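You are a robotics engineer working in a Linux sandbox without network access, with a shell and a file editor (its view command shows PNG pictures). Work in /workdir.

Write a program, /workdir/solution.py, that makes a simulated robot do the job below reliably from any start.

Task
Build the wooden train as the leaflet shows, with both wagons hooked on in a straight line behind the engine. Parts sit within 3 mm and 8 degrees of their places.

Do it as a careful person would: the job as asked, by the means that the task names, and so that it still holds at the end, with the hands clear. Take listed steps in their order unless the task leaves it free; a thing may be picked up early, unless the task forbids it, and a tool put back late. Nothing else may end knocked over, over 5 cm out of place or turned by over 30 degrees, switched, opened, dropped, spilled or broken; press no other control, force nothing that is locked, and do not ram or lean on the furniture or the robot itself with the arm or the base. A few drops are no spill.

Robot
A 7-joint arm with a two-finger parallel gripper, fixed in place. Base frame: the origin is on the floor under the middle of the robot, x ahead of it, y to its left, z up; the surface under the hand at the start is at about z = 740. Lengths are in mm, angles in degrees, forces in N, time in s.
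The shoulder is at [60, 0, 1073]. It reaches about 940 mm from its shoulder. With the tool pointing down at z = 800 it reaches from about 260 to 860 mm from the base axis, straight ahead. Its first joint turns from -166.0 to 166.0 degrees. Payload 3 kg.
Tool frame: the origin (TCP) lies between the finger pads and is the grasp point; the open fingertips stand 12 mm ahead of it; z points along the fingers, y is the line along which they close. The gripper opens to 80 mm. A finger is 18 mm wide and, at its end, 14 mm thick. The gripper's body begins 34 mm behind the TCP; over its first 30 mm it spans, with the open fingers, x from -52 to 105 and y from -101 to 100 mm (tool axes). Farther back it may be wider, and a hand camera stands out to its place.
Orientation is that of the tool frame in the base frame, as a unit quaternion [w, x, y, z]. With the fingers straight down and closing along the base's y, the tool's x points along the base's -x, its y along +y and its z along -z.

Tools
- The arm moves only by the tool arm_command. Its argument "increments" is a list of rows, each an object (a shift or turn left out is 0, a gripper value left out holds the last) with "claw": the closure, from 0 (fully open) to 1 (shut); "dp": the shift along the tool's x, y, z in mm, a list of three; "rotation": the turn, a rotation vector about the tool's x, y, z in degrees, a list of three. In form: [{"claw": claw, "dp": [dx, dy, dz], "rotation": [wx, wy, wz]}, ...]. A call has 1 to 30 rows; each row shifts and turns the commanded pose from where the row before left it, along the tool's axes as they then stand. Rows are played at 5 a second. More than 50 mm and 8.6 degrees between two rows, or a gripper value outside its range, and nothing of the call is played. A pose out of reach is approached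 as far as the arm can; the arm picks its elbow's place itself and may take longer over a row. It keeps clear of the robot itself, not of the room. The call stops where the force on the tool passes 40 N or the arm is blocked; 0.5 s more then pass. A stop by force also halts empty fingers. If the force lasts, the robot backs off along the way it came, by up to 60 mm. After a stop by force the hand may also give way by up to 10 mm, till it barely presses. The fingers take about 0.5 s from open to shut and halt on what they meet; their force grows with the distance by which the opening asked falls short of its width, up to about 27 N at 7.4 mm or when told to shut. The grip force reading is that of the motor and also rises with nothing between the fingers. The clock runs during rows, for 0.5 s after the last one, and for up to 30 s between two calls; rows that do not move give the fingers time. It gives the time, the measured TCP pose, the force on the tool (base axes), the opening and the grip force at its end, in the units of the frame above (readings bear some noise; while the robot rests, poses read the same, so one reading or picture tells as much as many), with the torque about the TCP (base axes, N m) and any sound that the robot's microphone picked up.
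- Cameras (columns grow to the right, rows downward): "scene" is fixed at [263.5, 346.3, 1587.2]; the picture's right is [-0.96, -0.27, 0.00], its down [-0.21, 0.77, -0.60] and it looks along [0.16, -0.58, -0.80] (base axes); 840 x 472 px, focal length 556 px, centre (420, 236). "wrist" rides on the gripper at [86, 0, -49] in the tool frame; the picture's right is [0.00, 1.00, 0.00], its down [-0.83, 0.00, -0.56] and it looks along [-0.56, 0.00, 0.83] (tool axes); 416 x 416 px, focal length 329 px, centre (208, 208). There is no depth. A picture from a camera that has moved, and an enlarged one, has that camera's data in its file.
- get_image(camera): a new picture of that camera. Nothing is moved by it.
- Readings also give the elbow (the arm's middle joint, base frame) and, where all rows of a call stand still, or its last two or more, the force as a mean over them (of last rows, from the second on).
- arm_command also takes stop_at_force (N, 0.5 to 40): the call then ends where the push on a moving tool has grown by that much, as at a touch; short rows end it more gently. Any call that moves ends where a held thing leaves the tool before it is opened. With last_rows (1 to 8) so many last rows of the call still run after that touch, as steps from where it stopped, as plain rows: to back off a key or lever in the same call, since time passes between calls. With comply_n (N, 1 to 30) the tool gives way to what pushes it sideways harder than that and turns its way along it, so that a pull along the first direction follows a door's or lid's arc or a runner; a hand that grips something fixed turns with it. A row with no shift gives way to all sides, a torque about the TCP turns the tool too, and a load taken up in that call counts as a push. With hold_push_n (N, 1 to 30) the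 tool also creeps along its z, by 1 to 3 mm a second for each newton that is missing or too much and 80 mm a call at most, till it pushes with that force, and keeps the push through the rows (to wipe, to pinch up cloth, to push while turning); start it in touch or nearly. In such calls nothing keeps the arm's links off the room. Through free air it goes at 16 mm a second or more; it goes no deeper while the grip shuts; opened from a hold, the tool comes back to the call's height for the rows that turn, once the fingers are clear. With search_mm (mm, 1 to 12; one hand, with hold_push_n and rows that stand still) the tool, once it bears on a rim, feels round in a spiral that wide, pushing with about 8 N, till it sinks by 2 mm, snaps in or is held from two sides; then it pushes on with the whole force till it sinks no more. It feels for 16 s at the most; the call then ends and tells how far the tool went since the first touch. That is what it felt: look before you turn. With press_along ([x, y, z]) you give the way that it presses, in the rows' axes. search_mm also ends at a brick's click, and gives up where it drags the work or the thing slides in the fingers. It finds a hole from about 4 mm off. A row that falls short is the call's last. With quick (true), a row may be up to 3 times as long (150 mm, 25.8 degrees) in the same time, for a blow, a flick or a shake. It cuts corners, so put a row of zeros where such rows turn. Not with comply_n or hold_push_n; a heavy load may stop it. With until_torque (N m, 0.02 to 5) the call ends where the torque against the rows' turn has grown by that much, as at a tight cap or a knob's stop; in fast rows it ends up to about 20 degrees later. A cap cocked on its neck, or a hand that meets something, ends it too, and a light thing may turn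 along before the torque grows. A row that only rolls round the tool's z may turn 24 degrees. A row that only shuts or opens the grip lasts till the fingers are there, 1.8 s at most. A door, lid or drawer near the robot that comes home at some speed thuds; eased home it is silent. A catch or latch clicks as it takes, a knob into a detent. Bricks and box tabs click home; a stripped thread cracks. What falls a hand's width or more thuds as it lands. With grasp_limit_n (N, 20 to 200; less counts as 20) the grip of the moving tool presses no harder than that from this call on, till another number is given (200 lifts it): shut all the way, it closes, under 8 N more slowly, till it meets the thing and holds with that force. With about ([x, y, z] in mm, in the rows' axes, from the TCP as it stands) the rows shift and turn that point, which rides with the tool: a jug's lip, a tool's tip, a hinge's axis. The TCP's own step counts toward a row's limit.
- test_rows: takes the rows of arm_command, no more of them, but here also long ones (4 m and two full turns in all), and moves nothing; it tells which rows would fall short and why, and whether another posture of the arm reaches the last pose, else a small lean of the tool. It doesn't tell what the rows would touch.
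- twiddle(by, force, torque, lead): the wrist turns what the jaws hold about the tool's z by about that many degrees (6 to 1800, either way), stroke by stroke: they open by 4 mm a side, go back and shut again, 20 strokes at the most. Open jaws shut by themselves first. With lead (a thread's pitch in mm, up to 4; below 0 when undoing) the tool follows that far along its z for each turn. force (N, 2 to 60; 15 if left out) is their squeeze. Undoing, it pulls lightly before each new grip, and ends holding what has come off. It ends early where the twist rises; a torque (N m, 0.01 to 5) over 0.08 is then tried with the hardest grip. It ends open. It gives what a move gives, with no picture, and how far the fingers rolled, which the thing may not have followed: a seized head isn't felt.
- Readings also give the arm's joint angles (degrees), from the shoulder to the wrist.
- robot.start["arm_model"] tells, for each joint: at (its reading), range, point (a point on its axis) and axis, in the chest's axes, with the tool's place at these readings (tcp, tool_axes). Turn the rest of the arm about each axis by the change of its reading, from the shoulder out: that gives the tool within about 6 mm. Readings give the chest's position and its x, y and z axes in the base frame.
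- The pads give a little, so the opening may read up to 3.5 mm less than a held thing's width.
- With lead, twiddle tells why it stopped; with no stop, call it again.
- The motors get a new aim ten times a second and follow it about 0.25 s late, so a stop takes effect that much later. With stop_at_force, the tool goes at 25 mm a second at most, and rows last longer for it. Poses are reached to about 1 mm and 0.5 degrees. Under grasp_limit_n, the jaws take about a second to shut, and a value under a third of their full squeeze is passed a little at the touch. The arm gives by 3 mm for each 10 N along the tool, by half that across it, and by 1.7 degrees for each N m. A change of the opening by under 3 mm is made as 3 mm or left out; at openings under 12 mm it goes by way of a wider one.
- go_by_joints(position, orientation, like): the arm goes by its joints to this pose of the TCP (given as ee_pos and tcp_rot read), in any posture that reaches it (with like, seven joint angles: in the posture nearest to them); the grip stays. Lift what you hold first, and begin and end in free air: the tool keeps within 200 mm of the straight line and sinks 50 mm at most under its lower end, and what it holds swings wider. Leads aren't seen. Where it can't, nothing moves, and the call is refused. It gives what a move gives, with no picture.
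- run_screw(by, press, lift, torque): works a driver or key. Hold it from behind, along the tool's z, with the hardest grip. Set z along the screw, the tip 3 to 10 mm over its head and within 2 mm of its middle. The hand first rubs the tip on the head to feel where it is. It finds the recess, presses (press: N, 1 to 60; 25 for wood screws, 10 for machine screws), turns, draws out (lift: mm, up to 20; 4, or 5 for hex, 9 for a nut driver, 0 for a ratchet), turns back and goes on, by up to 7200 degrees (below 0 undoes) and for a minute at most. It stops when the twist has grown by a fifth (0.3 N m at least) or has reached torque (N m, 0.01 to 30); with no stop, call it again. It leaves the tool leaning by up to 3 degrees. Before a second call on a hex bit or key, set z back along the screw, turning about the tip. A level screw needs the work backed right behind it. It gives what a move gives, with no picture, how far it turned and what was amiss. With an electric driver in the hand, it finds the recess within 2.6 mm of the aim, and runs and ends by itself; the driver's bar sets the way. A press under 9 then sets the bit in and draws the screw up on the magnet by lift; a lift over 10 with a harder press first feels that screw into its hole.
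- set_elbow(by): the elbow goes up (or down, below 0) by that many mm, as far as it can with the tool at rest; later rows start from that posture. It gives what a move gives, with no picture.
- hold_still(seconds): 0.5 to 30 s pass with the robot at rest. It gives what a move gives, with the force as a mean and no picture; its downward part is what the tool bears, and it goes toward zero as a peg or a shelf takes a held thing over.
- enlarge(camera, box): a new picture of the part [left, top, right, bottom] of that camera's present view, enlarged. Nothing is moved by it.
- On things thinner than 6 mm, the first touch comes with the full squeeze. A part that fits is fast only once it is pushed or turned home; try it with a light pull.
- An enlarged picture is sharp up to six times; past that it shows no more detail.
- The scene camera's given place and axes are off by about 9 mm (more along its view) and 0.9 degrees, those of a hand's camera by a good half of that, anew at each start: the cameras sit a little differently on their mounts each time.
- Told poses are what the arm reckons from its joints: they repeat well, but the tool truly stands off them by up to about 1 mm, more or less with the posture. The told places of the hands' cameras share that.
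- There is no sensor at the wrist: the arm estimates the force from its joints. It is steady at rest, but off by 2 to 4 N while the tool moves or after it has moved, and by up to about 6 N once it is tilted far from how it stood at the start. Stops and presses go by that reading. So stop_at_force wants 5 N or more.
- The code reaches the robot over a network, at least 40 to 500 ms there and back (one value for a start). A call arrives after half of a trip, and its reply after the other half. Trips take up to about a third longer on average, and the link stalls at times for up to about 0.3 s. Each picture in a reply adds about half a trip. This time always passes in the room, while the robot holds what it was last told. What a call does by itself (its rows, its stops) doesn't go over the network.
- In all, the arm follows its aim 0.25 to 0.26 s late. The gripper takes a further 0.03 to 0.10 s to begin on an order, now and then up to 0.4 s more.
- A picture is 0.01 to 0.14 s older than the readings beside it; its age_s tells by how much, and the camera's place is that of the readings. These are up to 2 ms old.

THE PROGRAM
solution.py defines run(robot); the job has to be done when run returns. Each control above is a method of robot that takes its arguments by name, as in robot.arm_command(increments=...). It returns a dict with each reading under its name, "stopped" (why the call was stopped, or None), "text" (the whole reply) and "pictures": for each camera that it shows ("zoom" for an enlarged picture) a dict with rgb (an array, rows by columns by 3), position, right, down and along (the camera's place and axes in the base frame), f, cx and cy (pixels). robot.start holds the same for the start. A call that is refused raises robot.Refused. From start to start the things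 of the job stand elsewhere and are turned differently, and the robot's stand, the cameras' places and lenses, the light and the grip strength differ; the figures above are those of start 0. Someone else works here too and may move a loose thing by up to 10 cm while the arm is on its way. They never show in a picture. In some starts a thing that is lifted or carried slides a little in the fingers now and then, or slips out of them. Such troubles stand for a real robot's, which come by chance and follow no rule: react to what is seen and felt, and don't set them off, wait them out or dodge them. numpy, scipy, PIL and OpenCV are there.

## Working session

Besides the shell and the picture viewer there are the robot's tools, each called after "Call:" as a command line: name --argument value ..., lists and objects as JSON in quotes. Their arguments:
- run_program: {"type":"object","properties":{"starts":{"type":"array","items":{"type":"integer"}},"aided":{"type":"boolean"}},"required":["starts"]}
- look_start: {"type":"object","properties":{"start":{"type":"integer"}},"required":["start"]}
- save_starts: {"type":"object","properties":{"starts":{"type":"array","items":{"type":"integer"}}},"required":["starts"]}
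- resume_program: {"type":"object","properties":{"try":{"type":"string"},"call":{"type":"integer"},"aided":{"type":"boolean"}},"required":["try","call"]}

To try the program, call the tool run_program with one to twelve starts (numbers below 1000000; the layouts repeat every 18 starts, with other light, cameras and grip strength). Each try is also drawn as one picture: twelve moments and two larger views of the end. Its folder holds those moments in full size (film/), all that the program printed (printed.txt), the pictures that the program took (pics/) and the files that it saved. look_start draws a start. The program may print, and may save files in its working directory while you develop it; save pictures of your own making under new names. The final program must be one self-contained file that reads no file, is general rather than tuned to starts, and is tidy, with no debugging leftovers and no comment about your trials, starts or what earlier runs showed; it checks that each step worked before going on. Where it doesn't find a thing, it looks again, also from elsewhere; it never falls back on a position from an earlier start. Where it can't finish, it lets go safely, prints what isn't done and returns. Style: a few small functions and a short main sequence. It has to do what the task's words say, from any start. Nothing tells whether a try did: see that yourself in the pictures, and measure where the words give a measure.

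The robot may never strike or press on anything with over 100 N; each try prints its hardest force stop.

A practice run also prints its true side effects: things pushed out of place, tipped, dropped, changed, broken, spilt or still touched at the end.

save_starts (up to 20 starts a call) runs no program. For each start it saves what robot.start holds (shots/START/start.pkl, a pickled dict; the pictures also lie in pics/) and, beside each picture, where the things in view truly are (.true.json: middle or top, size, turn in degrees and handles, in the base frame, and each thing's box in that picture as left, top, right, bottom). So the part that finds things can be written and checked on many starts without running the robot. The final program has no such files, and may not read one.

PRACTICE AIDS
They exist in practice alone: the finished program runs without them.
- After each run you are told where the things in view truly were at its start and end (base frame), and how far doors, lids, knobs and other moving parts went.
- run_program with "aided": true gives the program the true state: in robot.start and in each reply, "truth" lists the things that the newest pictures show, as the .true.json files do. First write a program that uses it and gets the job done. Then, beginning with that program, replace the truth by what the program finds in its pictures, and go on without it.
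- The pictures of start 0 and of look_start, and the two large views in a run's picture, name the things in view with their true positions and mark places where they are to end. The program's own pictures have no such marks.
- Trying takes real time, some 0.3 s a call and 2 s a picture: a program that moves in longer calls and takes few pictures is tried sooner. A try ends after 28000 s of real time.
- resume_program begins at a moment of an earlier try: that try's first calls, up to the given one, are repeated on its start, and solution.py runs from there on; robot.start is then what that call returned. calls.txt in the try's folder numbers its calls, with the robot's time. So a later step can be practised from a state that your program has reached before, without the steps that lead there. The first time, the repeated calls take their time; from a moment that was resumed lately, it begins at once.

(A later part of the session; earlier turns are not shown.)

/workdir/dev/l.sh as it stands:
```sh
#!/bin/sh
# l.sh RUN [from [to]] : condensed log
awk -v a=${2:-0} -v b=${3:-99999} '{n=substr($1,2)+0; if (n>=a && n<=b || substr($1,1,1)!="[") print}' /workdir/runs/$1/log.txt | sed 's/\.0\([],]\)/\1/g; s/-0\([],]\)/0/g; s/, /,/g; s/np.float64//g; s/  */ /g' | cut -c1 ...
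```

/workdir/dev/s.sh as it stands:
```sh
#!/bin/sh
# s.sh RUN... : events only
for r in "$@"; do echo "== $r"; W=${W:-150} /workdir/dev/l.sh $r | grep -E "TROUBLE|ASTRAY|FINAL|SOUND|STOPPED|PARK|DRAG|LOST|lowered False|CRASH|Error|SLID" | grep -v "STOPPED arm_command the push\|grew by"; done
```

Call:
run_program --starts '[90,91,92,93]'

```text
start 90: the program ran to its end; ended at 1861 s after 932 calls; force stops 0; side effects: none; picture: runs/083_start90/film.png
truly, at the start (base frame, mm): toy engine middle [573.0, -70.0, 787.0], turned -110.0 degrees; red boiler block middle [402.0, -41.0, 760.0], turned 159.0 degrees; black chimney middle [418.0, 35.0, 762.0], turned 144.0 degrees; yellow steam dome middle [385.0, 94.0, 757.0], turned -82.0 degrees; yellow cab block middle [601.0, -205.0, 762.0], turned 5.0 degrees; black cab roof middle [304.0, -184.0, 748.0], turned -26.0 degrees; goods wagon middle [649.0, -582.0, 788.0], turned -110.0 degrees; orange long block middle [679.0, -150.0, 751.0], turned 95.0 degrees; white round block middle [413.0, -224.0, 751.0], turned -83.0 degrees; teal long block middle [498.0, -209.0, 751.0], turned -178.0 degrees; yellow round block middle [424.0, -294.0, 751.0], turned -146.0 degrees; green plank middle [597.0, -325.0, 746.0], turned 51.0 degrees; milk wagon middle [354.0, -591.0, 767.0], turned -118.0 degrees; toy milk churn middle [449.0, -128.0, 763.0], turned -109.0 degrees; toy milk churn middle [503.0, -470.0, 763.0], turned 18.0 degrees; toy milk churn middle [305.0, -398.0, 763.0], turned 162.0 degrees
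truly, at the end (base frame, mm): toy engine middle [573.0, -73.0, 787.0], turned -110.0 degrees; red boiler block middle [585.0, -41.0, 790.0], turned -111.0 degrees; black chimney middle [593.0, -27.0, 818.0], turned 141.0 degrees; yellow steam dome middle [578.0, -57.0, 813.0], turned -101.0 degrees; yellow cab block middle [565.0, -94.0, 792.0], turned 70.0 degrees; black cab roof middle [566.0, -93.0, 821.0], turned 70.0 degrees; goods wagon middle [526.0, -204.0, 788.0], turned -109.0 degrees; orange long block middle [533.0, -188.0, 781.0], turned -109.0 degrees; white round block middle [514.0, -239.0, 781.0], turned -58.0 degrees; teal long block middle [521.0, -223.0, 803.0], turned -109.0 degrees; yellow round block middle [539.0, -170.0, 803.0], turned -123.0 degrees; green plank middle [526.0, -206.0, 820.0], turned 71.0 degrees; milk wagon middle [479.0, -348.0, 772.0], turned -109.0 degrees; toy milk churn middle [394.0, -524.0, 763.0], turned 164.0 degrees; toy milk churn middle [379.0, -240.0, 763.0], turned -44.0 degrees; toy milk churn middle [364.0, -328.0, 763.0], turned 128.0 degrees
Trouble: the arm stopped: stopped in row 5: the held thing left the tool; the commanded pose is now the measured one.
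Trouble: the lamp met something on its way down to the table.
Trouble: the lamp met something on its way down to the table.
Trouble: the lamp is not where it was.
Trouble: the lamp does not go into its seat.
Trouble: the lamp does not go into its seat.
Trouble: the lamp does not go into its seat.
Trouble: the milk wagon is not where it was.
Trouble: the churn is not in its seat.
Trouble: the churn is not in its seat.
Trouble: the milk wagon is not where it was.
Trouble: the milk wagon is not where it was.
Trouble: the churn is not in its seat.
Trouble: the milk wagon is out of line.
Trouble: the milk wagon is not where it was.
Trouble: the milk wagon is not where it was.
Trouble: the milk wagon is not where it was.
Trouble: the milk wagon is not where it was.
Trouble: the milk wagon is not where it was.
Trouble: the milk wagon is not where it was.
Not done: milk wagon, churn, churn, churn, lamp.
done 11 real 1704 cpu 206 ['11:the arm stopped: stopped in row 5: the held thing ', '15:the lamp met something on its way down to the tabl', '15:the lamp met something on its way down to the tabl', '15:the lamp is not where it was', '15:the lamp does not go into its seat', '15:the lamp does not go into its seat', '15:the lamp does not go into its seat', '15:the milk wagon is not where it was']
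['churn perched', 'churn perched', '13:the milk wagon is not where it was', '13:the milk wagon is not where it was', 'churn perched', '11:the milk wagon is out of line', '11:the milk wagon is not where it was', '11:the milk wagon is not where it was', '11:the milk wagon is not where it was', '11:the milk wagon is not where it was', '11:the milk wagon is not where it was', '11:the milk wagon is not where it was']

start 91: the program ran to its end; ended at 966 s after 571 calls; force stops 0; side effects: none; picture: runs/083_start91/film.png
truly, at the start (base frame, mm): toy engine middle [564.0, -131.0, 787.0], turned -80.0 degrees; red boiler block middle [585.0, 196.0, 760.0], turned -171.0 degrees; black chimney middle [445.0, -56.0, 762.0], turned 53.0 degrees; yellow steam dome middle [596.0, -280.0, 757.0], turned 13.0 degrees; yellow cab block middle [678.0, -183.0, 762.0], turned 176.0 degrees; black cab roof middle [396.0, 166.0, 748.0], turned 176.0 degrees; goods wagon middle [677.0, -534.0, 788.0], turned -110.0 degrees; orange long block middle [669.0, -24.0, 751.0], turned -9.0 degrees; white round block middle [415.0, -293.0, 751.0], turned -163.0 degrees; teal long block middle [391.0, 15.0, 751.0], turned -89.0 degrees; yellow round block middle [387.0, -413.0, 751.0], turned 122.0 degrees; green plank middle [348.0, -139.0, 746.0], turned -106.0 degrees; milk wagon middle [453.0, -585.0, 767.0], turned -59.0 degrees; toy milk churn middle [512.0, -421.0, 763.0], turned -13.0 degrees; toy milk churn middle [347.0, -288.0, 763.0], turned 157.0 degrees; toy milk churn middle [570.0, -458.0, 763.0], turned 34.0 degrees
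truly, at the end (base frame, mm): toy engine middle [567.0, -136.0, 787.0], turned -80.0 degrees; red boiler block middle [561.0, -104.0, 790.0], turned 103.0 degrees; black chimney middle [558.0, -87.0, 818.0], turned 142.0 degrees; yellow steam dome middle [564.0, -121.0, 813.0], turned 23.0 degrees; yellow cab block middle [572.0, -158.0, 792.0], turned 100.0 degrees; black cab roof middle [572.0, -159.0, 821.0], turned 100.0 degrees; goods wagon middle [594.0, -274.0, 788.0], turned -79.0 degrees; orange long block middle [592.0, -256.0, 781.0], turned 101.0 degrees; white round block middle [602.0, -310.0, 781.0], turned 178.0 degrees; teal long block middle [599.0, -293.0, 803.0], turned -79.0 degrees; yellow round block middle [588.0, -237.0, 803.0], turned 148.0 degrees; green plank middle [595.0, -273.0, 820.0], turned -79.0 degrees; milk wagon middle [624.0, -425.0, 767.0], turned -79.0 degrees; toy milk churn middle [618.0, -389.0, 793.0], turned 3.0 degrees; toy milk churn middle [632.0, -462.0, 793.0], turned 163.0 degrees; toy milk churn middle [625.0, -425.0, 793.0], turned 40.0 degrees
Trouble: the chimney is not where it was.
The dome leans by 8.6 degrees.
The dome leans by 4.9 degrees.
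The chimney leans by 8.1 degrees.
The dome leans by 5.1 degrees.
The chimney leans by 3.1 degrees.
The train is built.
done 16 real 938 cpu 144 ['3:the chimney is not where it was', 'd!', 'dok', 'c!', 'dok', 'cok']
[]

start 92: the program ran to its end; ended at 870 s after 560 calls; force stops 0; side effects: none; picture: runs/083_start92/film.png
truly, at the start (base frame, mm): toy engine middle [491.0, 361.0, 787.0], turned -55.0 degrees; red boiler block middle [527.0, 485.0, 760.0], turned 176.0 degrees; black chimney middle [450.0, 596.0, 762.0], turned 71.0 degrees; yellow steam dome middle [279.0, 499.0, 757.0], turned -47.0 degrees; yellow cab block middle [215.0, 516.0, 762.0], turned 112.0 degrees; black cab roof middle [201.0, 316.0, 748.0], turned -25.0 degrees; goods wagon middle [866.0, 153.0, 788.0], turned -47.0 degrees; orange long block middle [398.0, 466.0, 751.0], turned 12.0 degrees; white round block middle [434.0, 81.0, 751.0], turned 116.0 degrees; teal long block middle [687.0, 268.0, 751.0], turned 91.0 degrees; yellow round block middle [604.0, 396.0, 751.0], turned -110.0 degrees; green plank middle [350.0, 322.0, 746.0], turned 121.0 degrees; milk wagon middle [684.0, -83.0, 767.0], turned -35.0 degrees; toy milk churn middle [448.0, 249.0, 763.0], turned 178.0 degrees; toy milk churn middle [597.0, 185.0, 763.0], turned -153.0 degrees; toy milk churn middle [624.0, 79.0, 763.0], turned 65.0 degrees
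truly, at the end (base frame, mm): toy engine middle [492.0, 359.0, 787.0], turned -55.0 degrees; red boiler block middle [472.0, 387.0, 790.0], turned -54.0 degrees; black chimney middle [463.0, 401.0, 818.0], turned 60.0 degrees; yellow steam dome middle [483.0, 373.0, 813.0], turned -72.0 degrees; yellow cab block middle [505.0, 341.0, 792.0], turned 124.0 degrees; black cab roof middle [505.0, 341.0, 821.0], turned -55.0 degrees; goods wagon middle [572.0, 246.0, 788.0], turned -55.0 degrees; white round block middle [594.0, 215.0, 781.0], turned 122.0 degrees; teal long block middle [584.0, 230.0, 803.0], turned 124.0 degrees; green plank middle [572.0, 245.0, 820.0], turned 125.0 degrees; milk wagon middle [661.0, 119.0, 767.0], turned -56.0 degrees; toy milk churn middle [681.0, 88.0, 793.0], turned 109.0 degrees; toy milk churn middle [640.0, 150.0, 793.0], turned -145.0 degrees; toy milk churn middle [661.0, 119.0, 793.0], turned 65.0 degrees; orange tail lamp middle [704.0, 55.0, 776.0], turned -173.0 degrees; toy engine front wheel middle [463.0, 402.0, 757.0], turned to 7.3 degrees (shut 0.0, open 360.0)
truly, parts that move: toy engine front wheel turns from 0 (shut) to 360 (open) degrees: 7.3 at the start, 7.3 to 7.3 on the way, 7.3 at the end
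The dome leans by 7.3 degrees.
The dome leans by 4.9 degrees.
The chimney leans by 8.0 degrees.
The dome leans by 5.3 degrees.
The chimney leans by 2.3 degrees.
The train is built.
done 16 real 827 cpu 119 ['d!', 'dok', 'c!', 'dok', 'cok']
[]

start 93: the program ran to its end; ended at 948 s after 552 calls; force stops 0; side effects: none; picture: runs/083_start93/film.png
truly, at the start (base frame, mm): toy engine middle [397.0, 437.0, 787.0], turned -17.0 degrees; red boiler block middle [153.0, 421.0, 760.0], turned 15.0 degrees; black chimney middle [389.0, 607.0, 762.0], turned -46.0 degrees; yellow steam dome middle [594.0, 370.0, 757.0], turned 42.0 degrees; yellow cab block middle [226.0, 477.0, 762.0], turned -91.0 degrees; black cab roof middle [443.0, 226.0, 748.0], turned -58.0 degrees; goods wagon middle [827.0, 102.0, 788.0], turned -47.0 degrees; orange long block middle [249.0, 382.0, 751.0], turned 138.0 degrees; white round block middle [501.0, 338.0, 751.0], turned 44.0 degrees; teal long block middle [562.0, 458.0, 751.0], turned 41.0 degrees; yellow round block middle [797.0, 239.0, 751.0], turned -143.0 degrees; green plank middle [362.0, 238.0, 746.0], turned 44.0 degrees; milk wagon middle [714.0, 29.0, 767.0], turned -45.0 degrees; toy milk churn middle [585.0, -73.0, 763.0], turned -50.0 degrees; toy milk churn middle [784.0, 42.0, 763.0], turned 11.0 degrees; toy milk churn middle [599.0, 168.0, 763.0], turned 147.0 degrees
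truly, at the end (base frame, mm): toy engine middle [398.0, 435.0, 787.0], turned -25.0 degrees; red boiler block middle [367.0, 449.0, 790.0], turned -25.0 degrees; black chimney middle [351.0, 457.0, 818.0], turned -56.0 degrees; yellow steam dome middle [382.0, 442.0, 813.0], turned 65.0 degrees; yellow cab block middle [418.0, 425.0, 792.0], turned -25.0 degrees; black cab roof middle [418.0, 426.0, 821.0], turned -25.0 degrees; goods wagon middle [524.0, 377.0, 788.0], turned -25.0 degrees; orange long block middle [507.0, 385.0, 781.0], turned -25.0 degrees; white round block middle [558.0, 361.0, 781.0], turned 63.0 degrees; teal long block middle [541.0, 369.0, 803.0], turned -25.0 degrees; yellow round block middle [490.0, 393.0, 803.0], turned -97.0 degrees; green plank middle [523.0, 378.0, 820.0], turned -25.0 degrees; milk wagon middle [664.0, 311.0, 767.0], turned -25.0 degrees; toy milk churn middle [698.0, 296.0, 793.0], turned -9.0 degrees; toy milk churn middle [663.0, 311.0, 793.0], turned 36.0 degrees; toy milk churn middle [630.0, 327.0, 793.0], turned 156.0 degrees
The dome leans by 9.0 degrees.
The dome leans by 3.8 degrees.
The chimney leans by 7.9 degrees.
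The dome leans by 3.9 degrees.
The chimney leans by 2.0 degrees.
The train is built.
done 16 real 892 cpu 123 ['d!', 'dok', 'c!', 'dok', 'cok']
[]
```

```bash
cd /workdir && dev/s.sh 083_start90 | head -50
```

```text
== 083_start90
[145 t277] MOVE 5 teal block PARK cost 13 grip [0,0,25] 40 p13 a0 from [-25,485,765,28,0,0] to [-2,378,765,0,0,0]
[156 t302] hold v62 [0,0 0 0 0,0 SLID [0.8,0 -2.9,-0.1,-0.8,0.3] sup 0.98/0.98 n 28 sh 0.85 w 39.1
[188 t364] MOVE 6 orange block PARK cost 60 grip [0,0,16] 72 p13 a0 from [-13,638,756,19,0,0] to [-44,362,756,90,0,0]
[300 t551] MOVE 11 lamp PARK cost 6 grip [0,0,25] 19 p13 a0 from [-44,612,765,148,0 0] to [-47,426,765,150,0 0]
[310 t570] STOPPED arm_command stopped in row 5: the held thing left the tool; the commanded pose is now the measured one [-1.5,-0.9,0.3] 0.0
[310 t572] TROUBLE the arm stopped: stopped in row 5: the held thing left the tool; the commanded pose is now the measured one v119 [0.97] [0.93]
[312 t574] LOST lamp
[411 t751] MOVE 15 lamp PARK cost 620 grip [-6,0,19] 19 p13 a0 from [-43,631,755,206,-8,-4] to [-64,638,755,-44,6,-6]
[433 t803] MOVE 15 lamp PARK cost 66 grip [-7,0,30] 19 p13 a0 from [-64,646,757,137,-18,16] to [-62,626,771,60,-30,-51]
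[451 t834] lowered False lamp [-0.4,0.4,3.3,0,0.3,0
[451 t834] TROUBLE the lamp met something on its way down to the table v170 [1] [0.46]
[465 t862] lowered False lamp [-0.8,0.4,3.2,0.2,0.2,-0.4]
[465 t862] TROUBLE the lamp met something on its way down to the table v176 [1] [0,0]
[477 t896] hold v180 [0,0,0,0 0,0 SLID [9.1,0.1,-6.8,0 -7.4,-0.1] sup 1.00/0.65 n 28 sh 0.43 w 17.1
[484 t904] LOST lamp
[484 t904] TROUBLE the lamp is not where it was v183 [0.1] [0.29]
[515 t966] lowered False lamp [-0.7,-0.7,8.3,0,-0.1,-0.1]
[523 t978] lowered False lamp [-0.9,-0.6,8.5,0,0,-0.2]
[527 t985] hold v199 [0,0 0,0 0,0] SLID [2.8,0.4,-1.2,0.3,2.4,0.3] sup 0.98/0.67 n 28 sh 0.69 w 17.4
[531 t991] lowered False lamp [-0.8,-0.5,6.4,0.3,-0.2,-0.1]
[532 t995] TROUBLE the lamp does not go into its seat v201 [0.79] [0.49,0.68]
[572 t1069] lowered False lamp [0 -0.4,8.4,0.3,-0.1,0]
[580 t1081] lowered False lamp [-0.3,-0.3,8.8,0.2,0.1,0.2]
[588 t1093] hold v223 [0,0 0 0,0,0] SLID [3.1,-0.1,0.8,0,-2.6,0 sup 0.79/0.62 n 28 sh 0.69 w 17.4
[588 t1093] lowered False lamp [2.3,-0.6,8.1,0.1,-2.6,-0.2]
[589 t1098] TROUBLE the lamp does not go into its seat v223 [0.22,0.7] [0.48,0.65]
[628 t1171] lowered False lamp [0.4,1.3,8.2,-0.1,-0.2,0.1]
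[638 t1187] lowered False lamp [-0.1,0.8,7.9,-0.1,-0.4,0.3]
[642 t1194] hold v244 [0 0 0 0 0,0] SLID [-1,-0.1,-2.7,-0.2,3.2,0] sup 1.00/0.88 n 28 sh 0.72 w 17.1
[646 t1201] lowered False lamp [0.3,1.1,7.9,0.2,-0.3,-0.1]
[647 t1205] TROUBLE the lamp does not go into its seat v246 [] [0.61,0.55]
[657 t1228] hold v250 [0 0,0 0,0,0] SLID [0.6,0,-3.5,0,-1.9,0 sup 1.00/0.81 n 28 sh 0.75 w 17.1
[671 t1254] LOST milk wagon
[671 t1254] TROUBLE the milk wagon is not where it was v256 [0.21,0.24] [0.53,0.53]
[690 t1309] ASTRAY churn [0.3,-1.5,10.5,1.6,7.6,-21.2]
[690 t1309] ASTRAY churn [0.5,-1.6,4.6,-1,6.3,17.8]
[690 t1309] MOVE 12 churn PARK cost 21 grip [0,0,32] 26 p13 a0 from [-40,546,807,112,-4,5] to [-47,447,772,75,0,0]
[699 t1342] hold v268 [0 0,0,0 0,0 SLID [1.3,0.4,-0.2,0.6,-3,0 sup 0.79/0.60 n 28 sh 0.63 w 24.9
[721 t1370] LOST milk wagon
[721 t1370] TROUBLE the milk wagon is not where it was v276 [0.27,0.3] [0.64,0.61]
[749 t1436] LOST milk wagon
[749 t1436] TROUBLE the milk wagon is not where it was v289 [0.2,0.24] [0.51,0.5]
[768 t1493] ASTRAY churn [1.9,0.2,-0.5,0,7.2,0.8]
[768 t1493] TROUBLE the milk wagon is out of line v298 [0.67,0.83] [0.56,0.55]
[775 t1515] LOST churn
[805 t1559] MOVE 11 churn PARK cost 22 grip [0,0,32] 26 p13 a0 from [-44,561,802,22,-2,6] to [-58,620,772,15,0,0]
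[829 t1601] LOST milk wagon
[829 t1601] TROUBLE the milk wagon is not where it was v325 [0.19,0.28] [0.7,0.85]
[849 t1652] LOST milk wagon
```

View /workdir/runs/083_start90/film.png

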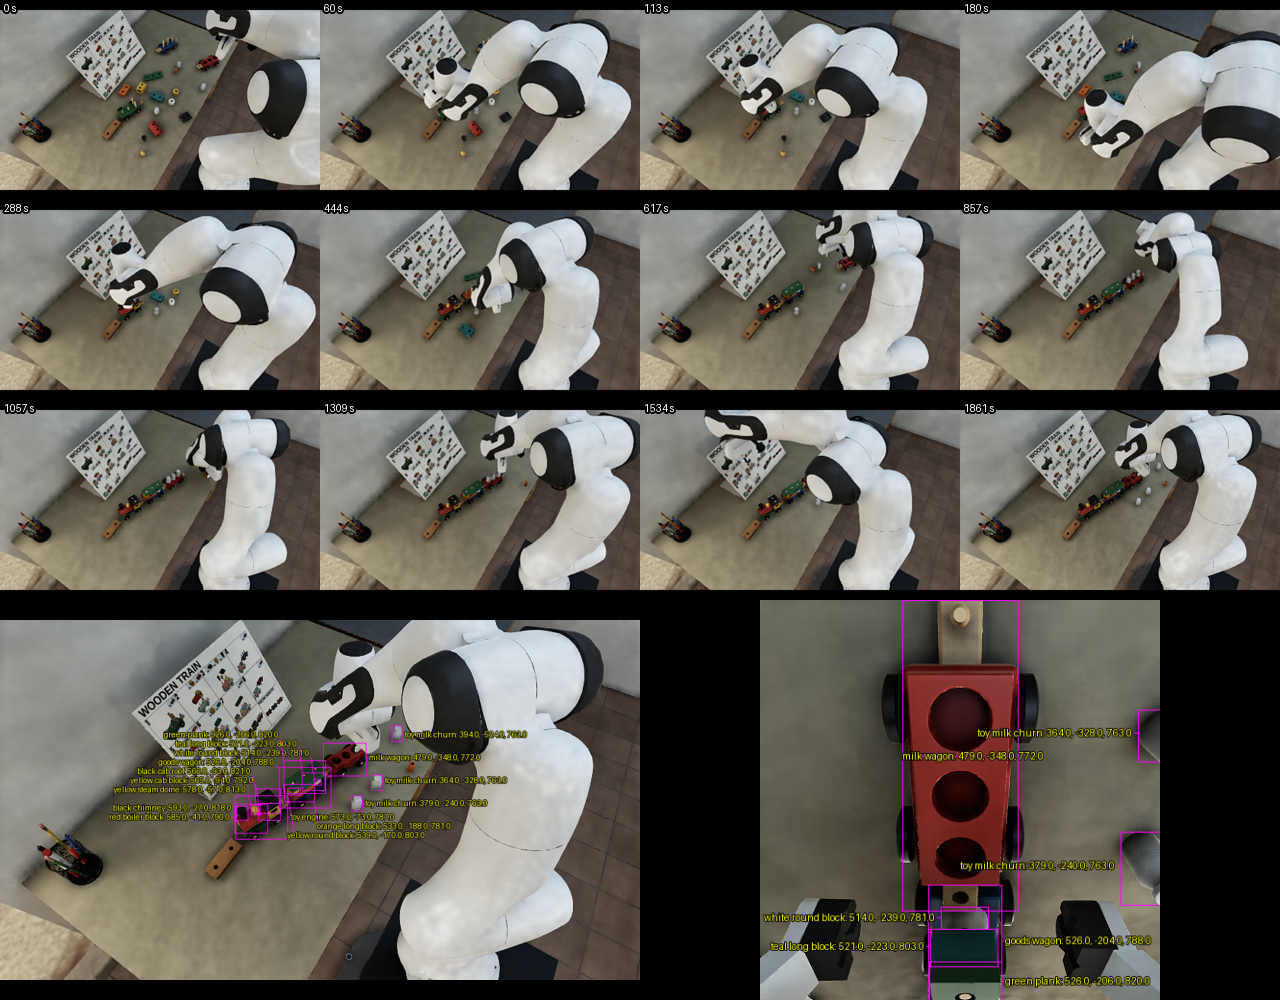

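```bash
cd /workdir && W=190 dev/l.sh 083_start90 405 535
```

```text
[405 t744] close [0.5,0.1,65.5,0 -0.1,0.1] err [-0.5,0.1,0 0.2,0 0
[406 t744] hold v155 [0,0 -0.6,-0.2,-0.1,0.1] hidden
[406 t744] locate milk wagon v[154,155] [-0.3,0,0.1,0 -0.2,0] sup/ov [(0.61,0.92),(0.57,0.9)] sh 0.77
[407 t748] descend 22 TOUCH 3.9 fix [0.5,0.2,-0.2,0.1,-0.2,0 err [-0.8,0.3,-3.9,0.1,0.2,-0.1] F [-0.4,-1.6,2.2]
[408 t748] hold v156 [0,0 -0.6,-0.2,-0.1,0.1] hidden
[408 t748] lowered True churn [0.7,0.4,0.2,-0.2,0.1,0.1]
[409 t749] jaws 39.0 38.6 0.0
[410 t751] move [-0.2,0 -67,0,0,0] err [0,-0.2,0.3,0 0,0 F [-1.3,-3.5,1.1] 
[411 t751] locate milk wagon v[157] [1.3,0,0 -0.1,0.1,0.1] sup/ov [(0.7,0.89),(0.68,0.89)] sh 0.80
[411 t751] load 157 churn 0.80,churn 0.75,churn 0.74
[411 t751] parking lamp 620 [348.2,-553.3,749.5,82,60.1,-82]
[411 t751] MOVE 15 lamp PARK cost 620 grip [-6,0,19] 19 p13 a0 from [-43,631,755,206,-8,-4] to [-64,638,755,-44,6,-6]
[412 t761] jaws 32.0 31.6 0.1
[415 t773] travel [-43,631,838,206,-8,-4] err [-0.1,0.2,0.1,-0.1,0 0 j [-43.7,35.8,1.4,101.4,-6,51,-201.2]
[416 t773] locate lamp v[158] [-0.2,0.1,-0.8,0.3,0,0 sup/ov [(0.98,0.96)] sh 1.00
[416 t773] strangers [[208,-355,750],[241,-323,750],[173,-298,750]]
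[417 t775] close [9.4,0,54,0.1,0,0.3] err [0.1,0.2,0.3,-0.1,0 0
[418 t775] locate lamp v[158,159] [0.2,0.2,0,-0.1,0 0 sup/ov [(0.96,0.83)] sh 1.00
[419 t778] descend 27.7 fix [0,0.2,0.1,0 0 -0.1] err [-0.1,0.3,-0.3,-0.1,0 0.2] F [-0.3,-1.4,-0.2]
[420 t779] jaws 0 18.0 38.2
[421 t781] move [-7,0 -44.4,0,0,0 err [-0.2,-0.2,-0.5,-0.1,0 0.2] F [-1.8,0.7,-1.5] 
[422 t781] hold v160 [-0.1,-0.1,0,-0.1,0.1,0 sup 0.99/0.99 n 1 sh 0.69 w 18.0
[425 t794] travel [-64,638,815,-44,7,-6] err [-0.4,-0.2,-0.2,0,0 0.1] j [-64.3,34.6,0.9,111.8,-14.9,27.8,57.1]
[426 t794] hold v161 [-0.2,0 0.1,0,0.4,0] sup 0.99/0.99 n 1 sh 0.69 w 18.0
[427 t796] close [6.4,-0.1,39.5,0 -0.2,-0.1] err [-0.2,0.1,-0.4,0.2,0.2,0.2]
[428 t796] hold v162 [-0.2,0 0.1,0.1,0.3,0] sup 0.99/0.99 n 1 sh 0.69 w 18.0
[429 t799] descend 23 TOUCH 2.7 fix [0 0,0,0 0.1,-0.1] err [-1,-0.1,-2.7,0.2,0.1,-0.2] F [-0.6,-2.6,1.7]
[430 t799] hold v163 [-0.3,0 0,0.2,0.3,0] sup 0.92/0.92 n 1 sh 0.69 w 18.0
[430 t799] lowered True lamp [0,0.3,0 -0.2,0,-0.1]
[431 t801] jaws 32.0 32.2 0.0
[432 t803] move [-13,0.2,-78.9,0 0 0] err [0.1,-0.5,0 0.2,0.1,-0.2] F [-1.2,-2.3,-0.3] 
[433 t803] locate lamp v[164] [-0.1,-0.1,0.9,0.1,0 0.1] sup/ov [(0.98,0.98)] sh 1.00
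[433 t803] parking lamp 66 [348.2,-553.3,741.2,-10.8,0.2,177.2]
[433 t803] MOVE 15 lamp PARK cost 66 grip [-7,0,30] 19 p13 a0 from [-64,646,757,137,-18,16] to [-62,626,771,60,-30,-51]
[434 t804] jaws 32.0 32.2 0.0
[437 t814] travel [-64,646,838,137,-18,16] err [-0.1,0.1,-0.6,-0.2,0.1,0.1] j [-68.8,44.4,0.6,85.4,15.3,69.9,-148.6]
[438 t814] locate lamp v[165] [0.3,0.2,1.3,-0.6,0 0] sup/ov [(1,0.89)] sh 1.00
[438 t814] strangers [[201,33,750],[1078,2704,750],[32585,112005,1598],[27979,113511,1691]]
[439 t816] close [23.7,-0.5,50,-0.2,0,-0.5] err [0.3,-0.7,0.3,-0.2,-0.1,0.1]
[440 t816] locate lamp v[165,166] [-0.3,-0.2,0.3,0.2,0,0] sup/ov [(0.95,0.46)] sh 1.00
[441 t820] descend 26.4 fix [0.2,0.3,-0.3,0.1,0 0.2] err [-0.1,-0.2,-0.7,-0.3,-0.1,0 F [-0.4,-0.4,0.7]
[442 t821] jaws 0 17.7 38.1
[443 t822] move [-18.3,0 -41.1,0 0 0 err [0,-0.1,-0.5,-0.3,-0.1,0 F [-0.3,-1.5,-0.2] 
[444 t822] hold v167 [0.2,-0.2,0 -0.6,-0.2,0 sup 0.98/0.98 n 1 sh 0.55 w 17.7
[446 t829] travel [-62,626,832,59,-30,-51] err [0.5,-0.3,-0.7,0 -0.1,-0.2] j [-48.4,58.6,-1.8,68.6,-37.7,98.2,-36.4]
[447 t829] hold v168 [0.3,-0.2,-0.2,-0.2,-0.2,0.2] sup 1.00/1.00 n 1 sh 0.55 w 17.7
[448 t831] close [-34.1,0.1,20.6,-0.3,0,-0.2] err [0.5,-0.4,0.1,0.1,-0.2,0
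[449 t831] hold v169 [0.2,-0.2,-0.1,-0.2,-0.2,0.2] sup 0.96/0.96 n 1 sh 0.55 w 17.7
[450 t834] descend 23 TOUCH 5.6 fix [-0.1,0,0.1,0,0.1,-0.1] err [4.9,-0.1,-2.6,-0.1,0 0.1] F [-3.8,-1.9,2.5]
[451 t834] hold v170 [0.1,-0.1,0.2,-0.2,0,0.2] sup 1.00/1.00 n 1 sh 0.55 w 17.7
[451 t834] lowered False lamp [-0.4,0.4,3.3,0,0.3,0
[451 t834] TROUBLE the lamp met something on its way down to the table v170 [1] [0.46]
[452 t836] move [97.3,0,-59,0 0 0] err [-0.6,0,0.1,-0.1,0 0.1] F [-2.4,-1.7,-0.2] 
[454 t843] travel [-73,704,1101,11,-15,-3] err [0.1,0.2,-0.4,0 0.1,0 j [-70,49.9,-6.1,36.2,1.5,108.9,-12]
[455 t843] hold v171 [0.3,-0.2,-0.2,-0.6,0 0.4] sup 1.00/1.00 n 1 sh 0.55 w 17.7
[456 t847] travel [-77,549,1094,-56,-11,17] err [0.4,0 0.5,0 0,0 j [-72.9,6.8,-9.4,105.4,16.5,81.5,45.4]
[457 t847] hold v172 [0.2,-0.1,-0.2,-0.5,0.1,0.4] sup 1.00/1.00 n 1 sh 0.55 w 17.7
[458 t851] travel [-75,611,1105,13,0,0] err [-0.5,0.8,0.7,0 0.2,-0.1] j [-69.4,9.8,-6,101,1.1,69.3,-13.6]
[459 t851] hold v173 [0.2,-0.2,-0.1,-0.5,0.1,0.2] sup 0.98/0.98 n 1 sh 0.55 w 17.7
[459 t851] parking lamp 18 [318.2,-583.3,741.2,10.5,0.8,-170.8]
[460 t857] travel [-66,639,832,74,-16,-57] err [-1.2,-0.4,0.1,0.1,0,0] j [-52.4,53.7,0.6,78.8,-48.8,88.1,-39.4]
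[461 t857] hold v174 [0.2,-0.1,-0.1,-0.2,-0.2,0.1] sup 1.00/1.00 n 1 sh 0.55 w 17.7
[462 t859] close [-34.2,0.2,20.6,-0.1,-0.2,-0.3] err [-0.7,-0.2,0.3,-0.1,-0.3,0.2]
[463 t859] hold v175 [0.1,-0.1,0.1,-0.2,0 0.2] sup 0.88/0.88 n 1 sh 0.55 w 17.7
[464 t862] descend 23 TOUCH 5.6 fix [-0.1,0,0.1,0 0.1,0] err [4.6,-0.3,-3.1,-0.3,0 0.2] F [-2.7,-1.2,1.5]
[465 t862] hold v176 [0.1,0 0.2,-0.1,0.1,0.1] sup 1.00/1.00 n 1 sh 0.55 w 17.7
[465 t862] lowered False lamp [-0.8,0.4,3.2,0.2,0.2,-0.4]
[465 t862] TROUBLE the lamp met something on its way down to the table v176 [1] [0,0]
[466 t865] move [97.5,0 -58.8,0 0,0] err [-0.4,-0.4,-0.2,-0.3,0 0.2] F [-2.2,-1.6,0.4] 
[469 t874] travel [-80,562,1094,-56,-11,17] err [-0.3,-0.1,0,-0.2,0.2,-0.2] j [-82.2,9,-3.2,102.5,16.2,81.9,46]
[470 t874] hold v177 [0.2,-0.1,-0.2,-0.5,0.1,0.4] sup 1.00/1.00 n 1 sh 0.55 w 17.7
[471 t879] travel [-78,624,1105,13,0,0] err [-0.2,0.4,-0.2,0.1,0.2,-0.1] j [-78.3,12.1,0.1,97.6,-0.1,70.5,-12.5]
[472 t879] hold v178 [0.1,-0.1,-0.1,-0.3,0.1,0.1] sup 1.00/1.00 n 1 sh 0.55 w 17.7
[473 t885] travel [-47,641,1072,121,16,-26] err [-0.4,0.3,0 0.1,0.1,0.2] j [-60.7,10.8,20.3,109.8,-39.6,53,-92.7]
[474 t885] hold v179 [-0.5,-0.2,0.5,-0.1,0.1,0.1] sup 0.70/0.70 n 1 sh 0.43 w 17.1
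[474 t885] parking lamp 16 [393.2,-523.3,741.2,-3.7,6.3,62.4]
[476 t896] travel [-58,622,831,-60,-29,51] err [-0.3,0.3,0.1,0 0.1,-0.3] j [-74.3,57.9,5.6,70.7,35.6,96.3,37]
[477 t896] hold v180 [0,0,0,0 0,0 SLID [9.1,0.1,-6.8,0 -7.4,-0.1] sup 1.00/0.65 n 28 sh 0.43 w 17.1
[478 t898] close [-27.7,0.3,12.6,0.1,-7.5,-0.1] err [-0.2,0.3,-0.1,0 0.2,0
[479 t898] hold v181 [0.2,-0.1,-0.4,0,-0.2,0 sup 0.96/0.96 n 1 sh 0.80 w 17.1
[480 t901] descend 23 fix [0.3,-0.1,-0.3,0,-0.2,0 err [-0.1,-0.1,0.3,0 0.1,0.3] F [-0.4,-1.1,3.2]
[481 t901] hold v182 [0.2,-0.1,-0.5,0,-0.2,0 sup 0.97/0.97 n 1 sh 0.80 w 17.1
[481 t901] lowered True lamp [-0.1,-0.2,-2.9,0.2,0.1,0]
[482 t902] jaws 32.0 32.2 0.1
[483 t904] move [62.5,0.1,-50,0 0 0 err [-0.3,0.4,0.3,0 0.1,0.3] F [-1,0.9,-1.1] 
[484 t904] LOST lamp
[484 t904] TROUBLE the lamp is not where it was v183 [0.1] [0.29]
[485 t905] move [4.9,0,-3.9,0,0 0] err [-0.2,0.5,0.3,0.1,0 0.2] F [0.3,-0.1,-2.6] 
[486 t907] jaws 80 80.0 0.1
[487 t912] travel [-58,583,992,0 -15,0] err [-0.4,-0.8,0.2,-0.1,0,0 j [-62.6,19.1,5,102.4,-1.5,73.5,1]
[489 t916] travel [-60,618,994,72,-6,-19] err [0.7,-0.5,0.2,-0.1,0.1,0] j [-64,21.1,10.4,101.2,-23.7,68.5,-55.1]
[491 t922] travel [-56,618,994,-72,-6,19] err [-0.9,0.4,-0.1,0,-0.1,0.2] j [-62.1,20.8,0.8,101.4,19.5,67.1,57.8]
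[492 t922] find lamp 3 [(0.92,389,-533,740,0,0),(0.49,402,-555,749,119,1)]
[493 t927] travel [-58,615,866,0 -5,0] err [-0.3,-0.3,0.3,-0.1,-0.1,0.2] j [-62.3,29.3,4.3,108.5,-2.7,47.2,1.9]
[495 t931] travel [-59,626,866,91,0,-5] err [0.2,-0.5,0.6,0,-0.1,0.1] j [-74.4,30.3,16.9,109.7,-19.8,42.7,-76.6]
[497 t938] travel [-57,625,866,-81,-1,5] err [-0.1,0.6,0.4,0.2,-0.3,0.1] j [-51.4,29.4,-7.1,109.4,12.1,43,71.9]
[498 t938] find lamp 3 [(0.95,389,-532,740,1,0),(0.44,401,-553,750,120,1),(0.44,410,-519,750,-154,1)]
[498 t938] MOVE 15 lamp seat cost 6 grip [0,0,38] 19 p13 a0 from [-58,626,778,119,0 0] to [-47,577,797,118,0,0]
[499 t940] jaws 32.0 31.9 0.1
[502 t950] travel [-58,626,853,119,0 0] err [0.1,-0.2,-0.8,0.1,-0.2,0 j [-58.4,30.2,0.1,110.3,0.3,39.5,-119.7]
[503 t950] locate lamp v[190] [0.6,0.4,0.2,0 0,0.4] sup/ov [(1,0.88)] sh 1.00
[504 t952] close [-0.6,0.4,54.8,0,0,-0.4] err [0.2,0.1,-0.3,-0.1,-0.2,-0.2]
[505 t952] locate lamp v[190,191] [-0.3,0.1,0.4,0 0,0.2] sup/ov [(1,0.91)] sh 1.00
[506 t955] descend 20.0 fix [0.3,0.1,-0.4,0,0,-0.2] err [-0.1,-0.3,0.1,-0.2,-0.2,0.1] F [0.9,-0.9,3]
[507 t956] jaws 0 17.4 38.3
[508 t958] move [0,0 -45,0 0,0] err [0.2,0,0 -0.1,-0.3,0.1] F [-0.6,-1.1,-1.3] 
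[509 t958] hold v192 [0.1,0.2,0.7,0.1,-0.1,0 sup 0.97/0.97 n 1 sh 0.69 w 17.4
[510 t961] travel [-47,577,885,118,0 0] err [-0.2,-0.1,-0.6,0.1,-0.3,0.1] j [-52.1,20.1,4.7,121.3,-1.8,38.8,-117.4]
[511 t961] hold v193 [0.1,0.1,0.9,0,-0.1,0] sup 0.92/0.92 n 1 sh 0.69 w 17.4
[511 t961] locate milk wagon v[193] [1.4,0.5,1.4,0.1,0.2,-0.3] sup/ov [(0.85,0.85)] sh 0.61
[512 t963] close [1.9,0 64,0,-0.2,0.4] err [0.1,0,0.3,0.1,-0.1,0.2]
[513 t963] hold v194 [0,-0.1,0.6,0,0 0 sup 1.00/1.00 n 1 sh 0.69 w 17.4
[513 t963] locate milk wagon v[193,194] [-0.5,0 -0.8,0 0,-0.2] sup/ov [(0.71,0.92),(0.55,0.89)] sh 0.62
[514 t966] descend 24.5 TOUCH 8.8 fix [-0.5,0.4,0.7,0 -0.1,0.1] err [0.1,-0.4,-8.7,0.1,0.1,0.1] F [-0.1,-0.6,4.2]
[515 t966] hold v195 [0.1,-0.1,0.7,0,-0.1,-0.1] sup 0.86/0.86 n 1 sh 0.69 w 17.4
[515 t966] lowered False lamp [-0.7,-0.7,8.3,0,-0.1,-0.1]
[516 t970] move [-0.3,0 -34.5,0 0 0 err [0.1,0 0 0.1,0.1,0.1] F [0.1,-1.6,-1] 
[518 t973] travel [-47,577,886,118,0 0] err [0.2,-0.1,-0.1,0.1,0 0.2] j [-49.3,20.1,1.7,121.3,-0.2,38.8,-118]
[519 t973] hold v196 [0.1,0.1,0.9,0,-0.1,0] sup 0.94/0.94 n 1 sh 0.69 w 17.4
[519 t973] locate milk wagon v[196] [0.6,-0.2,0.6,0,-0.1,0.1] sup/ov [(0.86,0.86)] sh 0.60
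[520 t975] close [1.1,-0.2,64.5,0 0.1,-0.1] err [-0.2,-0.3,-0.3,0.1,-0.1,0.3]
[521 t975] hold v197 [0,0,0.8,0.1,-0.1,0] sup 1.00/1.00 n 1 sh 0.69 w 17.4
[521 t975] locate milk wagon v[196,197] [-0.3,-0.1,-0.4,0 0.1,-0.1] sup/ov [(0.78,0.92),(0.56,0.88)] sh 0.61
[522 t978] descend 24.5 TOUCH 8.7 fix [-0.2,0.2,0.4,0,-0.1,0.1] err [0.3,-0.4,-8.7,0.1,0,0.2] F [-0.9,-0.4,0.6]
[523 t978] hold v198 [0,0.1,1,0.1,0 0 sup 0.76/0.76 n 1 sh 0.69 w 17.4
[523 t978] lowered False lamp [-0.9,-0.6,8.5,0,0,-0.2]
[524 t982] move [-0.3,0 -34.2,0,0 0] err [0.1,0.1,1,0.1,0,0.2] F [0.1,-1.7,-0.1] 
[526 t985] travel [-47,578,886,118,0 1] err [0.5,-0.4,0.1,0,0.1,0.2] j [-47.9,20.2,0.2,121.2,0.6,38.8,-118.6]
[527 t985] hold v199 [0,0 0,0 0,0] SLID [2.8,0.4,-1.2,0.3,2.4,0.3] sup 0.98/0.67 n 28 sh 0.69 w 17.4
[527 t985] locate milk wagon v[199] [-0.1,0 0.4,0.1,-0.1,0.2] sup/ov [(0.85,0.86)] sh 0.61
[528 t988] close [4.9,-0.4,62.5,0.2,-2.4,0] err [0 0.2,0.1,0.1,0,0]
[529 t988] hold v200 [-0.1,-0.4,0.1,-0.1,0.1,0 sup 0.71/0.71 n 1 sh 0.66 w 17.4
[529 t988] locate milk wagon v[199,200] [-0.2,-0.1,-0.5,0 0.1,-0.1] sup/ov [(0.77,0.92),(0.57,0.91)] sh 0.61
[530 t991] descend 24.5 TOUCH 6.4 fix [-0.1,0.5,0.7,-0.1,-0.2,0] err [0.3,-0.4,-6.4,-0.2,-0.1,0] F [-1.4,-1.3,2.8]
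[531 t991] hold v201 [0 -0.4,0.4,0,0,-0.1] sup 0.79/0.79 n 1 sh 0.66 w 17.4
[531 t991] lowered False lamp [-0.8,-0.5,6.4,0.3,-0.2,-0.1]
[532 t995] move [-2,-0.1,-36.3,0 0,0 err [0.1,0.2,0.4,-0.2,-0.1,0] F [-0.7,-1,-0.8] 
[532 t995] TROUBLE the lamp does not go into its seat v201 [0.79] [0.49,0.68]
[533 t997] move [-2.7,-0.2,-49.4,0 0 0 err [-0.4,0 0.2,-0.2,-0.1,0] F [-0.6,-0.8,0.4] 
[535 t1005] travel [-60,658,1101,12,-15,-3] err [-0.2,0.1,0.4,-0.1,0,-0.2] j [-57.9,31,-1.4,68,-2.2,95.8,-11.4]
```

```bash
cd /workdir && cat src/20_parts.py
```

```text
def bounds(shape, T=np.eye(4)):
    """The box round a shape at the pose T."""
    corners = apply(T, np.vstack(shape.corners))
    return np.array([[corners.min(0), corners.max(0)]])


def landed(shape, T):
    """The pose T, raised or lowered till the shape's lowest corner is at height 0."""
    return raised(T, -bounds(shape, T)[0, 0, 2])


def peg(x, y, foot, top, radius=5.1):
    return 'wood', lathe([(radius, foot), (radius, top - 2.3), (radius - 1.8, top)], x, y, 16)


EYE = (-77, 0, 29.2)  # where a wagon is hooked on


def chassis(colour, eye):
    """Solids and rims of a vehicle; x points to its rear, z = 0 is the table."""
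    solids, rims = [], []
    for x, side in product((-37, 37), (-1, 1)):
        for paint, profile in (('black', [(16.7, 27.2), (16.7, 35.0)]),
                               ('wood', [(5.0, 34.0), (5.0, 35.8)])):
            u, v, w = lathe(profile).T
            solids.append((paint, np.c_[u + x, side * w, v + 16.8]))
    solids += [('wood', box((56, 86.7), (-9.9, 9.9), (12, 18.5), 0.6)), peg(77, 0, 18.5, 36.5, 3.9)]
    if eye:
        solids.append(('wood', box((-87.8, -56), (-11, 11), (22, 29.2))))
        rims.append((circle(5.1, *EYE), 1))
    return solids + [(colour, box((-57.8, 57.8), (-26, 26), (12, 30), 2.2))], rims


def vehicle(colour, load, sockets=(), eye=True):
    solids, rims = chassis(colour, eye)
    return Shape(solids + load, rims + list(sockets))


def drilled(colour, corners, holes, top, radius=5.6):
    """One solid with upright through holes; top(y) is the height of its upper face."""
    rims = []
    for x, y in holes:
        upper = circle(radius, x, y)
        upper[:, 2] = top(upper[:, 1])
        rims += [(upper, 1), (circle(radius, x, y), -1)]
    return Shape([(colour, corners)], rims)


def block(colour, length, width, height, holes):
    corners = box((-length / 2, length / 2), (-width / 2, width / 2), (0, height))
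    return drilled(colour, corners, holes, lambda y: height)


def extrude(ys, zs, length):
    return np.vstack([np.c_[np.full(len(ys), x), ys, zs] for x in (-length / 2, length / 2)])


def boiler():
    a = np.radians(np.linspace(-145, 145, 27))
    return drilled('red', extrude(22 * np.sin(a), 18 + 22 * np.cos(a), 69.6), [(-17, 0), (17, 0)],
                   lambda y: 18 + np.sqrt(22 ** 2 - y ** 2), 5.4)


def roof():
    def top(y):
        return 14.9 - 4.9 * (y / 26.6) ** 2
    ys = np.linspace(-26.6, 26.6, 9)
    corners = extrude(np.r_[ys, -26.6, 26.6], np.r_[top(ys), 0, 0], 41.6)
    return drilled('black', corners, [(0, -12), (0, 12)], top, 5.7)


def ring(colour):
    corners = lathe([(15.6, 0), (17.1, 1.5), (17.1, 20.5), (15.6, 22)])
    return drilled(colour, corners, [(0, 0)], lambda y: 22, 5.5)


def turned(colour, *profiles, dowel=False):
    foot = [('wood', lathe([(3.8, 0), (5, 1.5), (5, 14)], n=16))] if dowel else []
    return Shape(foot + [(colour, lathe(profile)) for profile in profiles])


def leaflet(margin=0):
    """The A3 sheet on its stand; x points from the middle of its foot to behind it."""
    sheet = box((-margin, 297), (-210, 210), (-2, 1 + margin))
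    return Shape([('white', apply(spin(y=-60), sheet))])


class Kind:
    """What is known of a sort of part.

    turn:  the least turn about its upright axis that leaves it the same (0 if it is round).
    grips: (point, azimuths of the hand, width, cost) for each way to hold it upright.
    falls: (turn, heights on its axis at which to hold it) for each other way it can rest.
    lean:  how far it may lean when it is let go, and still settle upright.
    rocks: the leans to the side that it can have in its seat.
    entry: the turns from its seat's heading at which it is best put in, if not just any.
    """

    def __init__(self, colour, shape, turn, grips=(), falls=(), lean=14, rocks=(0,), entry=()):
        self.colour, self.shape, self.turn, self.grips = colour, shape, turn, grips
        self.falls, self.lean, self.rocks, self.entry = falls, lean, rocks, entry
        self.rests = [np.eye(4)] + [landed(shape, spin(*fall)) for fall, _ in falls]

    def rest(self, T):
        """The number of the rest that a pose is nearest to."""
        return int(np.argmax([rest[2, :3] @ T[2, :3] for rest in self.rests]))

    def righted(self, T):
        """The plainest of the poses that look like T: top upward, a round part leaning to +x."""
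        corners = np.vstack(self.shape.corners)
        flip = pose((0, 0, corners[:, 2].max()), OVER)
        if T[2, 2] < 0 and cKDTree(corners).query(apply(flip, corners))[0].max() < 0.5:
            T = T @ flip
        if self.turn:
            return T
        azimuth = np.degrees(np.arctan2(T[1, 2], T[0, 2]))
        return pose(T[:3, 3], (0, 0, azimuth)) @ spin(y=between(T[:3, 2], UP))

    def grounded(self, T):
        """The nearest pose that rests on the table."""
        rest = self.rests[self.rest(T)]
        return levelled(T @ inv(rest)) @ rest


ACROSS, ALONG, AROUND = (0, 180), (90, 270), tuple(range(0, 360, 15))
ON_SIDE, ON_END, OVER = (90, 0, 0), (0, 90, 0), (180, 0, 0)
TILTS = (0, 12, -12, 24, -24, 35, -35, 45, -45, 53)


def grips(azimuths, width, heights, x=0.0, cost=0.0):
    """Grips at several heights, the first one preferred."""
    return [((x, 0, z), azimuths, width, cost + 2 * i) for i, z in enumerate(heights)]


def catalogue():
    two, three = [(-18.5, 0), (18.5, 0)], [(-37, 0), (0, 0), (37, 0)]
    as_block = (180, grips(ACROSS, 40, (16, 20, 25)) + grips(ALONG, 72, (16,), cost=25),
                [(ON_SIDE, [11]), (ON_END, [11])])
    as_ring = 0, grips(AROUND, 34, (16, 20, 25)), [(ON_END, [11])]
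    engine = vehicle('green', [peg(-36.5, 0, 30, 50.3), peg(-2.5, 0, 30, 50.3),
                               peg(37, -12, 30, 83.2), peg(37, 12, 30, 83.2)], eye=False)
    goods = vehicle('blue', [peg(x, y, 30, 85) for x, y in three])
    milk = vehicle('red', [('red', box((-55.8, 55.8), (-22, 22), (30, 41.8)))],
                   [(circle(13.7, x, y, 41.8, 40), 1) for x, y in three])
    churn = turned('white', [(11.2, 0), (13.1, 1.9), (13.1, 29.8), (7.7, 39)],
                   [(7.7, 39), (7.7, 42.8)], [(10.4, 42.8), (10.4, 46.3), (9.4, 47.3)])
    chimney = turned('black', [(9, 14), (9, 34.2)],
                     [(9, 34.2), (11.9, 39), (11.9, 43), (11.3, 45.2)], dowel=True)
    dome = turned('yellow', [(11.1, 14), (11.1, 24.8), (8.4, 31.2), (4, 34)], dowel=True)
    return {
        'engine': Kind('green', engine, 360, grips(ACROSS, 34, (58, 68), x=37)),
        'goods wagon': Kind('blue', goods, 360, grips(AROUND, 10, (60, 68, 76))),
        'milk wagon': Kind('red', milk, 360, grips(ACROSS, 52, (24, 29))),
        'plank': Kind('green', block('green', 110, 40, 12, three), 180,
                      [((x, 0, 14), ACROSS, 40, abs(x) / 2) for x in (0, -25, 25)]),
        'boiler': Kind('red', boiler(), 180,
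                       grips(ACROSS, 44, (23, 26)) + grips(ALONG, 70, (26,), cost=25),
                       [(ON_END, [18])] + [((x, 0, 0), [18]) for x in (59, 92, 124, 156, 180)]),
        'orange block': Kind('orange', block('orange', 72, 40, 22, two), *as_block),
        'teal block': Kind('teal', block('teal', 72, 40, 22, two), *as_block),
        'spare plank': Kind('wood', block('wood', 100, 40, 16, [(-28, 0), (28, 0)]), 180),
        'cab': Kind('yellow', block('yellow', 35.6, 49.6, 44, [(0, -12), (0, 12)]), 180,
                    grips(ACROSS, 50, (28, 36)) + grips(ALONG, 36, (28, 36), cost=5),
                    [(ON_SIDE, [22, 32]), (ON_END, [22, 32])]),
        'roof': Kind('black', roof(), 180,
                     grips(ALONG, 42, (14,)) + grips(ACROSS, 54, (14,), cost=3),
                     [(ON_END, [7]), (OVER, [2])]),
        'white ring': Kind('white', ring('white'), *as_ring),
        'yellow ring': Kind('yellow', ring('yellow'), *as_ring),
        'churn': Kind('white', churn, 0, grips(AROUND, 26, (27, 32)), [(ON_END, [20, 27])]),
        'chimney': Kind('black', chimney, 0, grips(AROUND, 24, (37, 49.5)),
                        [((0, 83.4, 0), [39]), (OVER, [24])], 3, (0, 7, -7), ALONG),
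        'dome': Kind('yellow', dome, 0, grips(AROUND, 22, (26,)),
                     [(ON_END, [21, 25, 29])] + [((0, tilt, 0), [19]) for tilt in (113, 151, 180)],
                     6, (0, 7, -7)),
        'lamp': Kind('orange', turned('orange', [(9.5, 0), (9.5, 32.4), (7.9, 34)]), 0,
                     grips(AROUND, 19, (25, 30, 34, 38)), [(ON_END, [20, 28])]),
    }


def hand_boxes(opening):
    """The hand as boxes (low corner, high corner) in the tool frame; the fingers come first."""
    boxes = []
    for side in (-1, 1):
        boxes.append([(-9, 9), side * (opening / 2 + np.array([0, 14])), (-12, 12)])
        boxes.append([(-10.5, 10.5), side * (opening / 2 + np.array([6, 27])), (-34, -10)])
    boxes += [[(-22, 22), (-101, 101), (-58, -34)], [(-32, 32), (-104, 104), (-150, -58)],
              [(-53, -25), (-21, 21), (-90, -44)], [(70, 110), (-15, 15), (-80, -33)],
              [(25, 80), (-8, 8), (-105, -60)], [(-55, 55), (-55, 55), (-260, -105)]]
    return np.sort(np.array(boxes, float), axis=2).transpose(0, 2, 1)


@lru_cache(maxsize=None)
def hand_shape(opening, pieces=4):
    """The first few of those boxes as a shape."""
    return Shape([('black', box(*corners.T)) for corners in hand_boxes(opening)[:pieces]])
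```

```bash
cd /workdir && cat dev/g.py | head -30; python dev/g.py 083_start90:159,166,167,170,181,182,183,187,190,191,194,195
```

```text
import sys
from PIL import Image
items=[(a.split(':')[0],n) for a in sys.argv[1:] for n in a.split(':')[1].split(',')]
ims=[Image.open(f'/workdir/runs/{r}/pics/{int(n):03d}_wrist.png') for r,n in items]
C=min(4,len(ims)); W=Image.new('RGB',(416*C,416*(-(-len(ims)//C))))
for i,m in enumerate(ims): W.paste(m,(416*(i%C),416*(i//C)))
W.save('/workdir/dev/a.png')Traceback (most recent call last):
  File "/workdir/dev/g.py", line 4, in <module>
    ims=[Image.open(f'/workdir/runs/{r}/pics/{int(n):03d}_wrist.png') for r,n in items]
         ~~~~~~~~~~^^^^^^^^^^^^^^^^^^^^^^^^^^^^^^^^^^^^^^^^^^^^^^^^^^
    fp = builtins.open(filename, "rb")
FileNotFoundError: [Errno 2] No such file or directory: '/workdir/runs/083_start90/pics/159_wrist.png'
```

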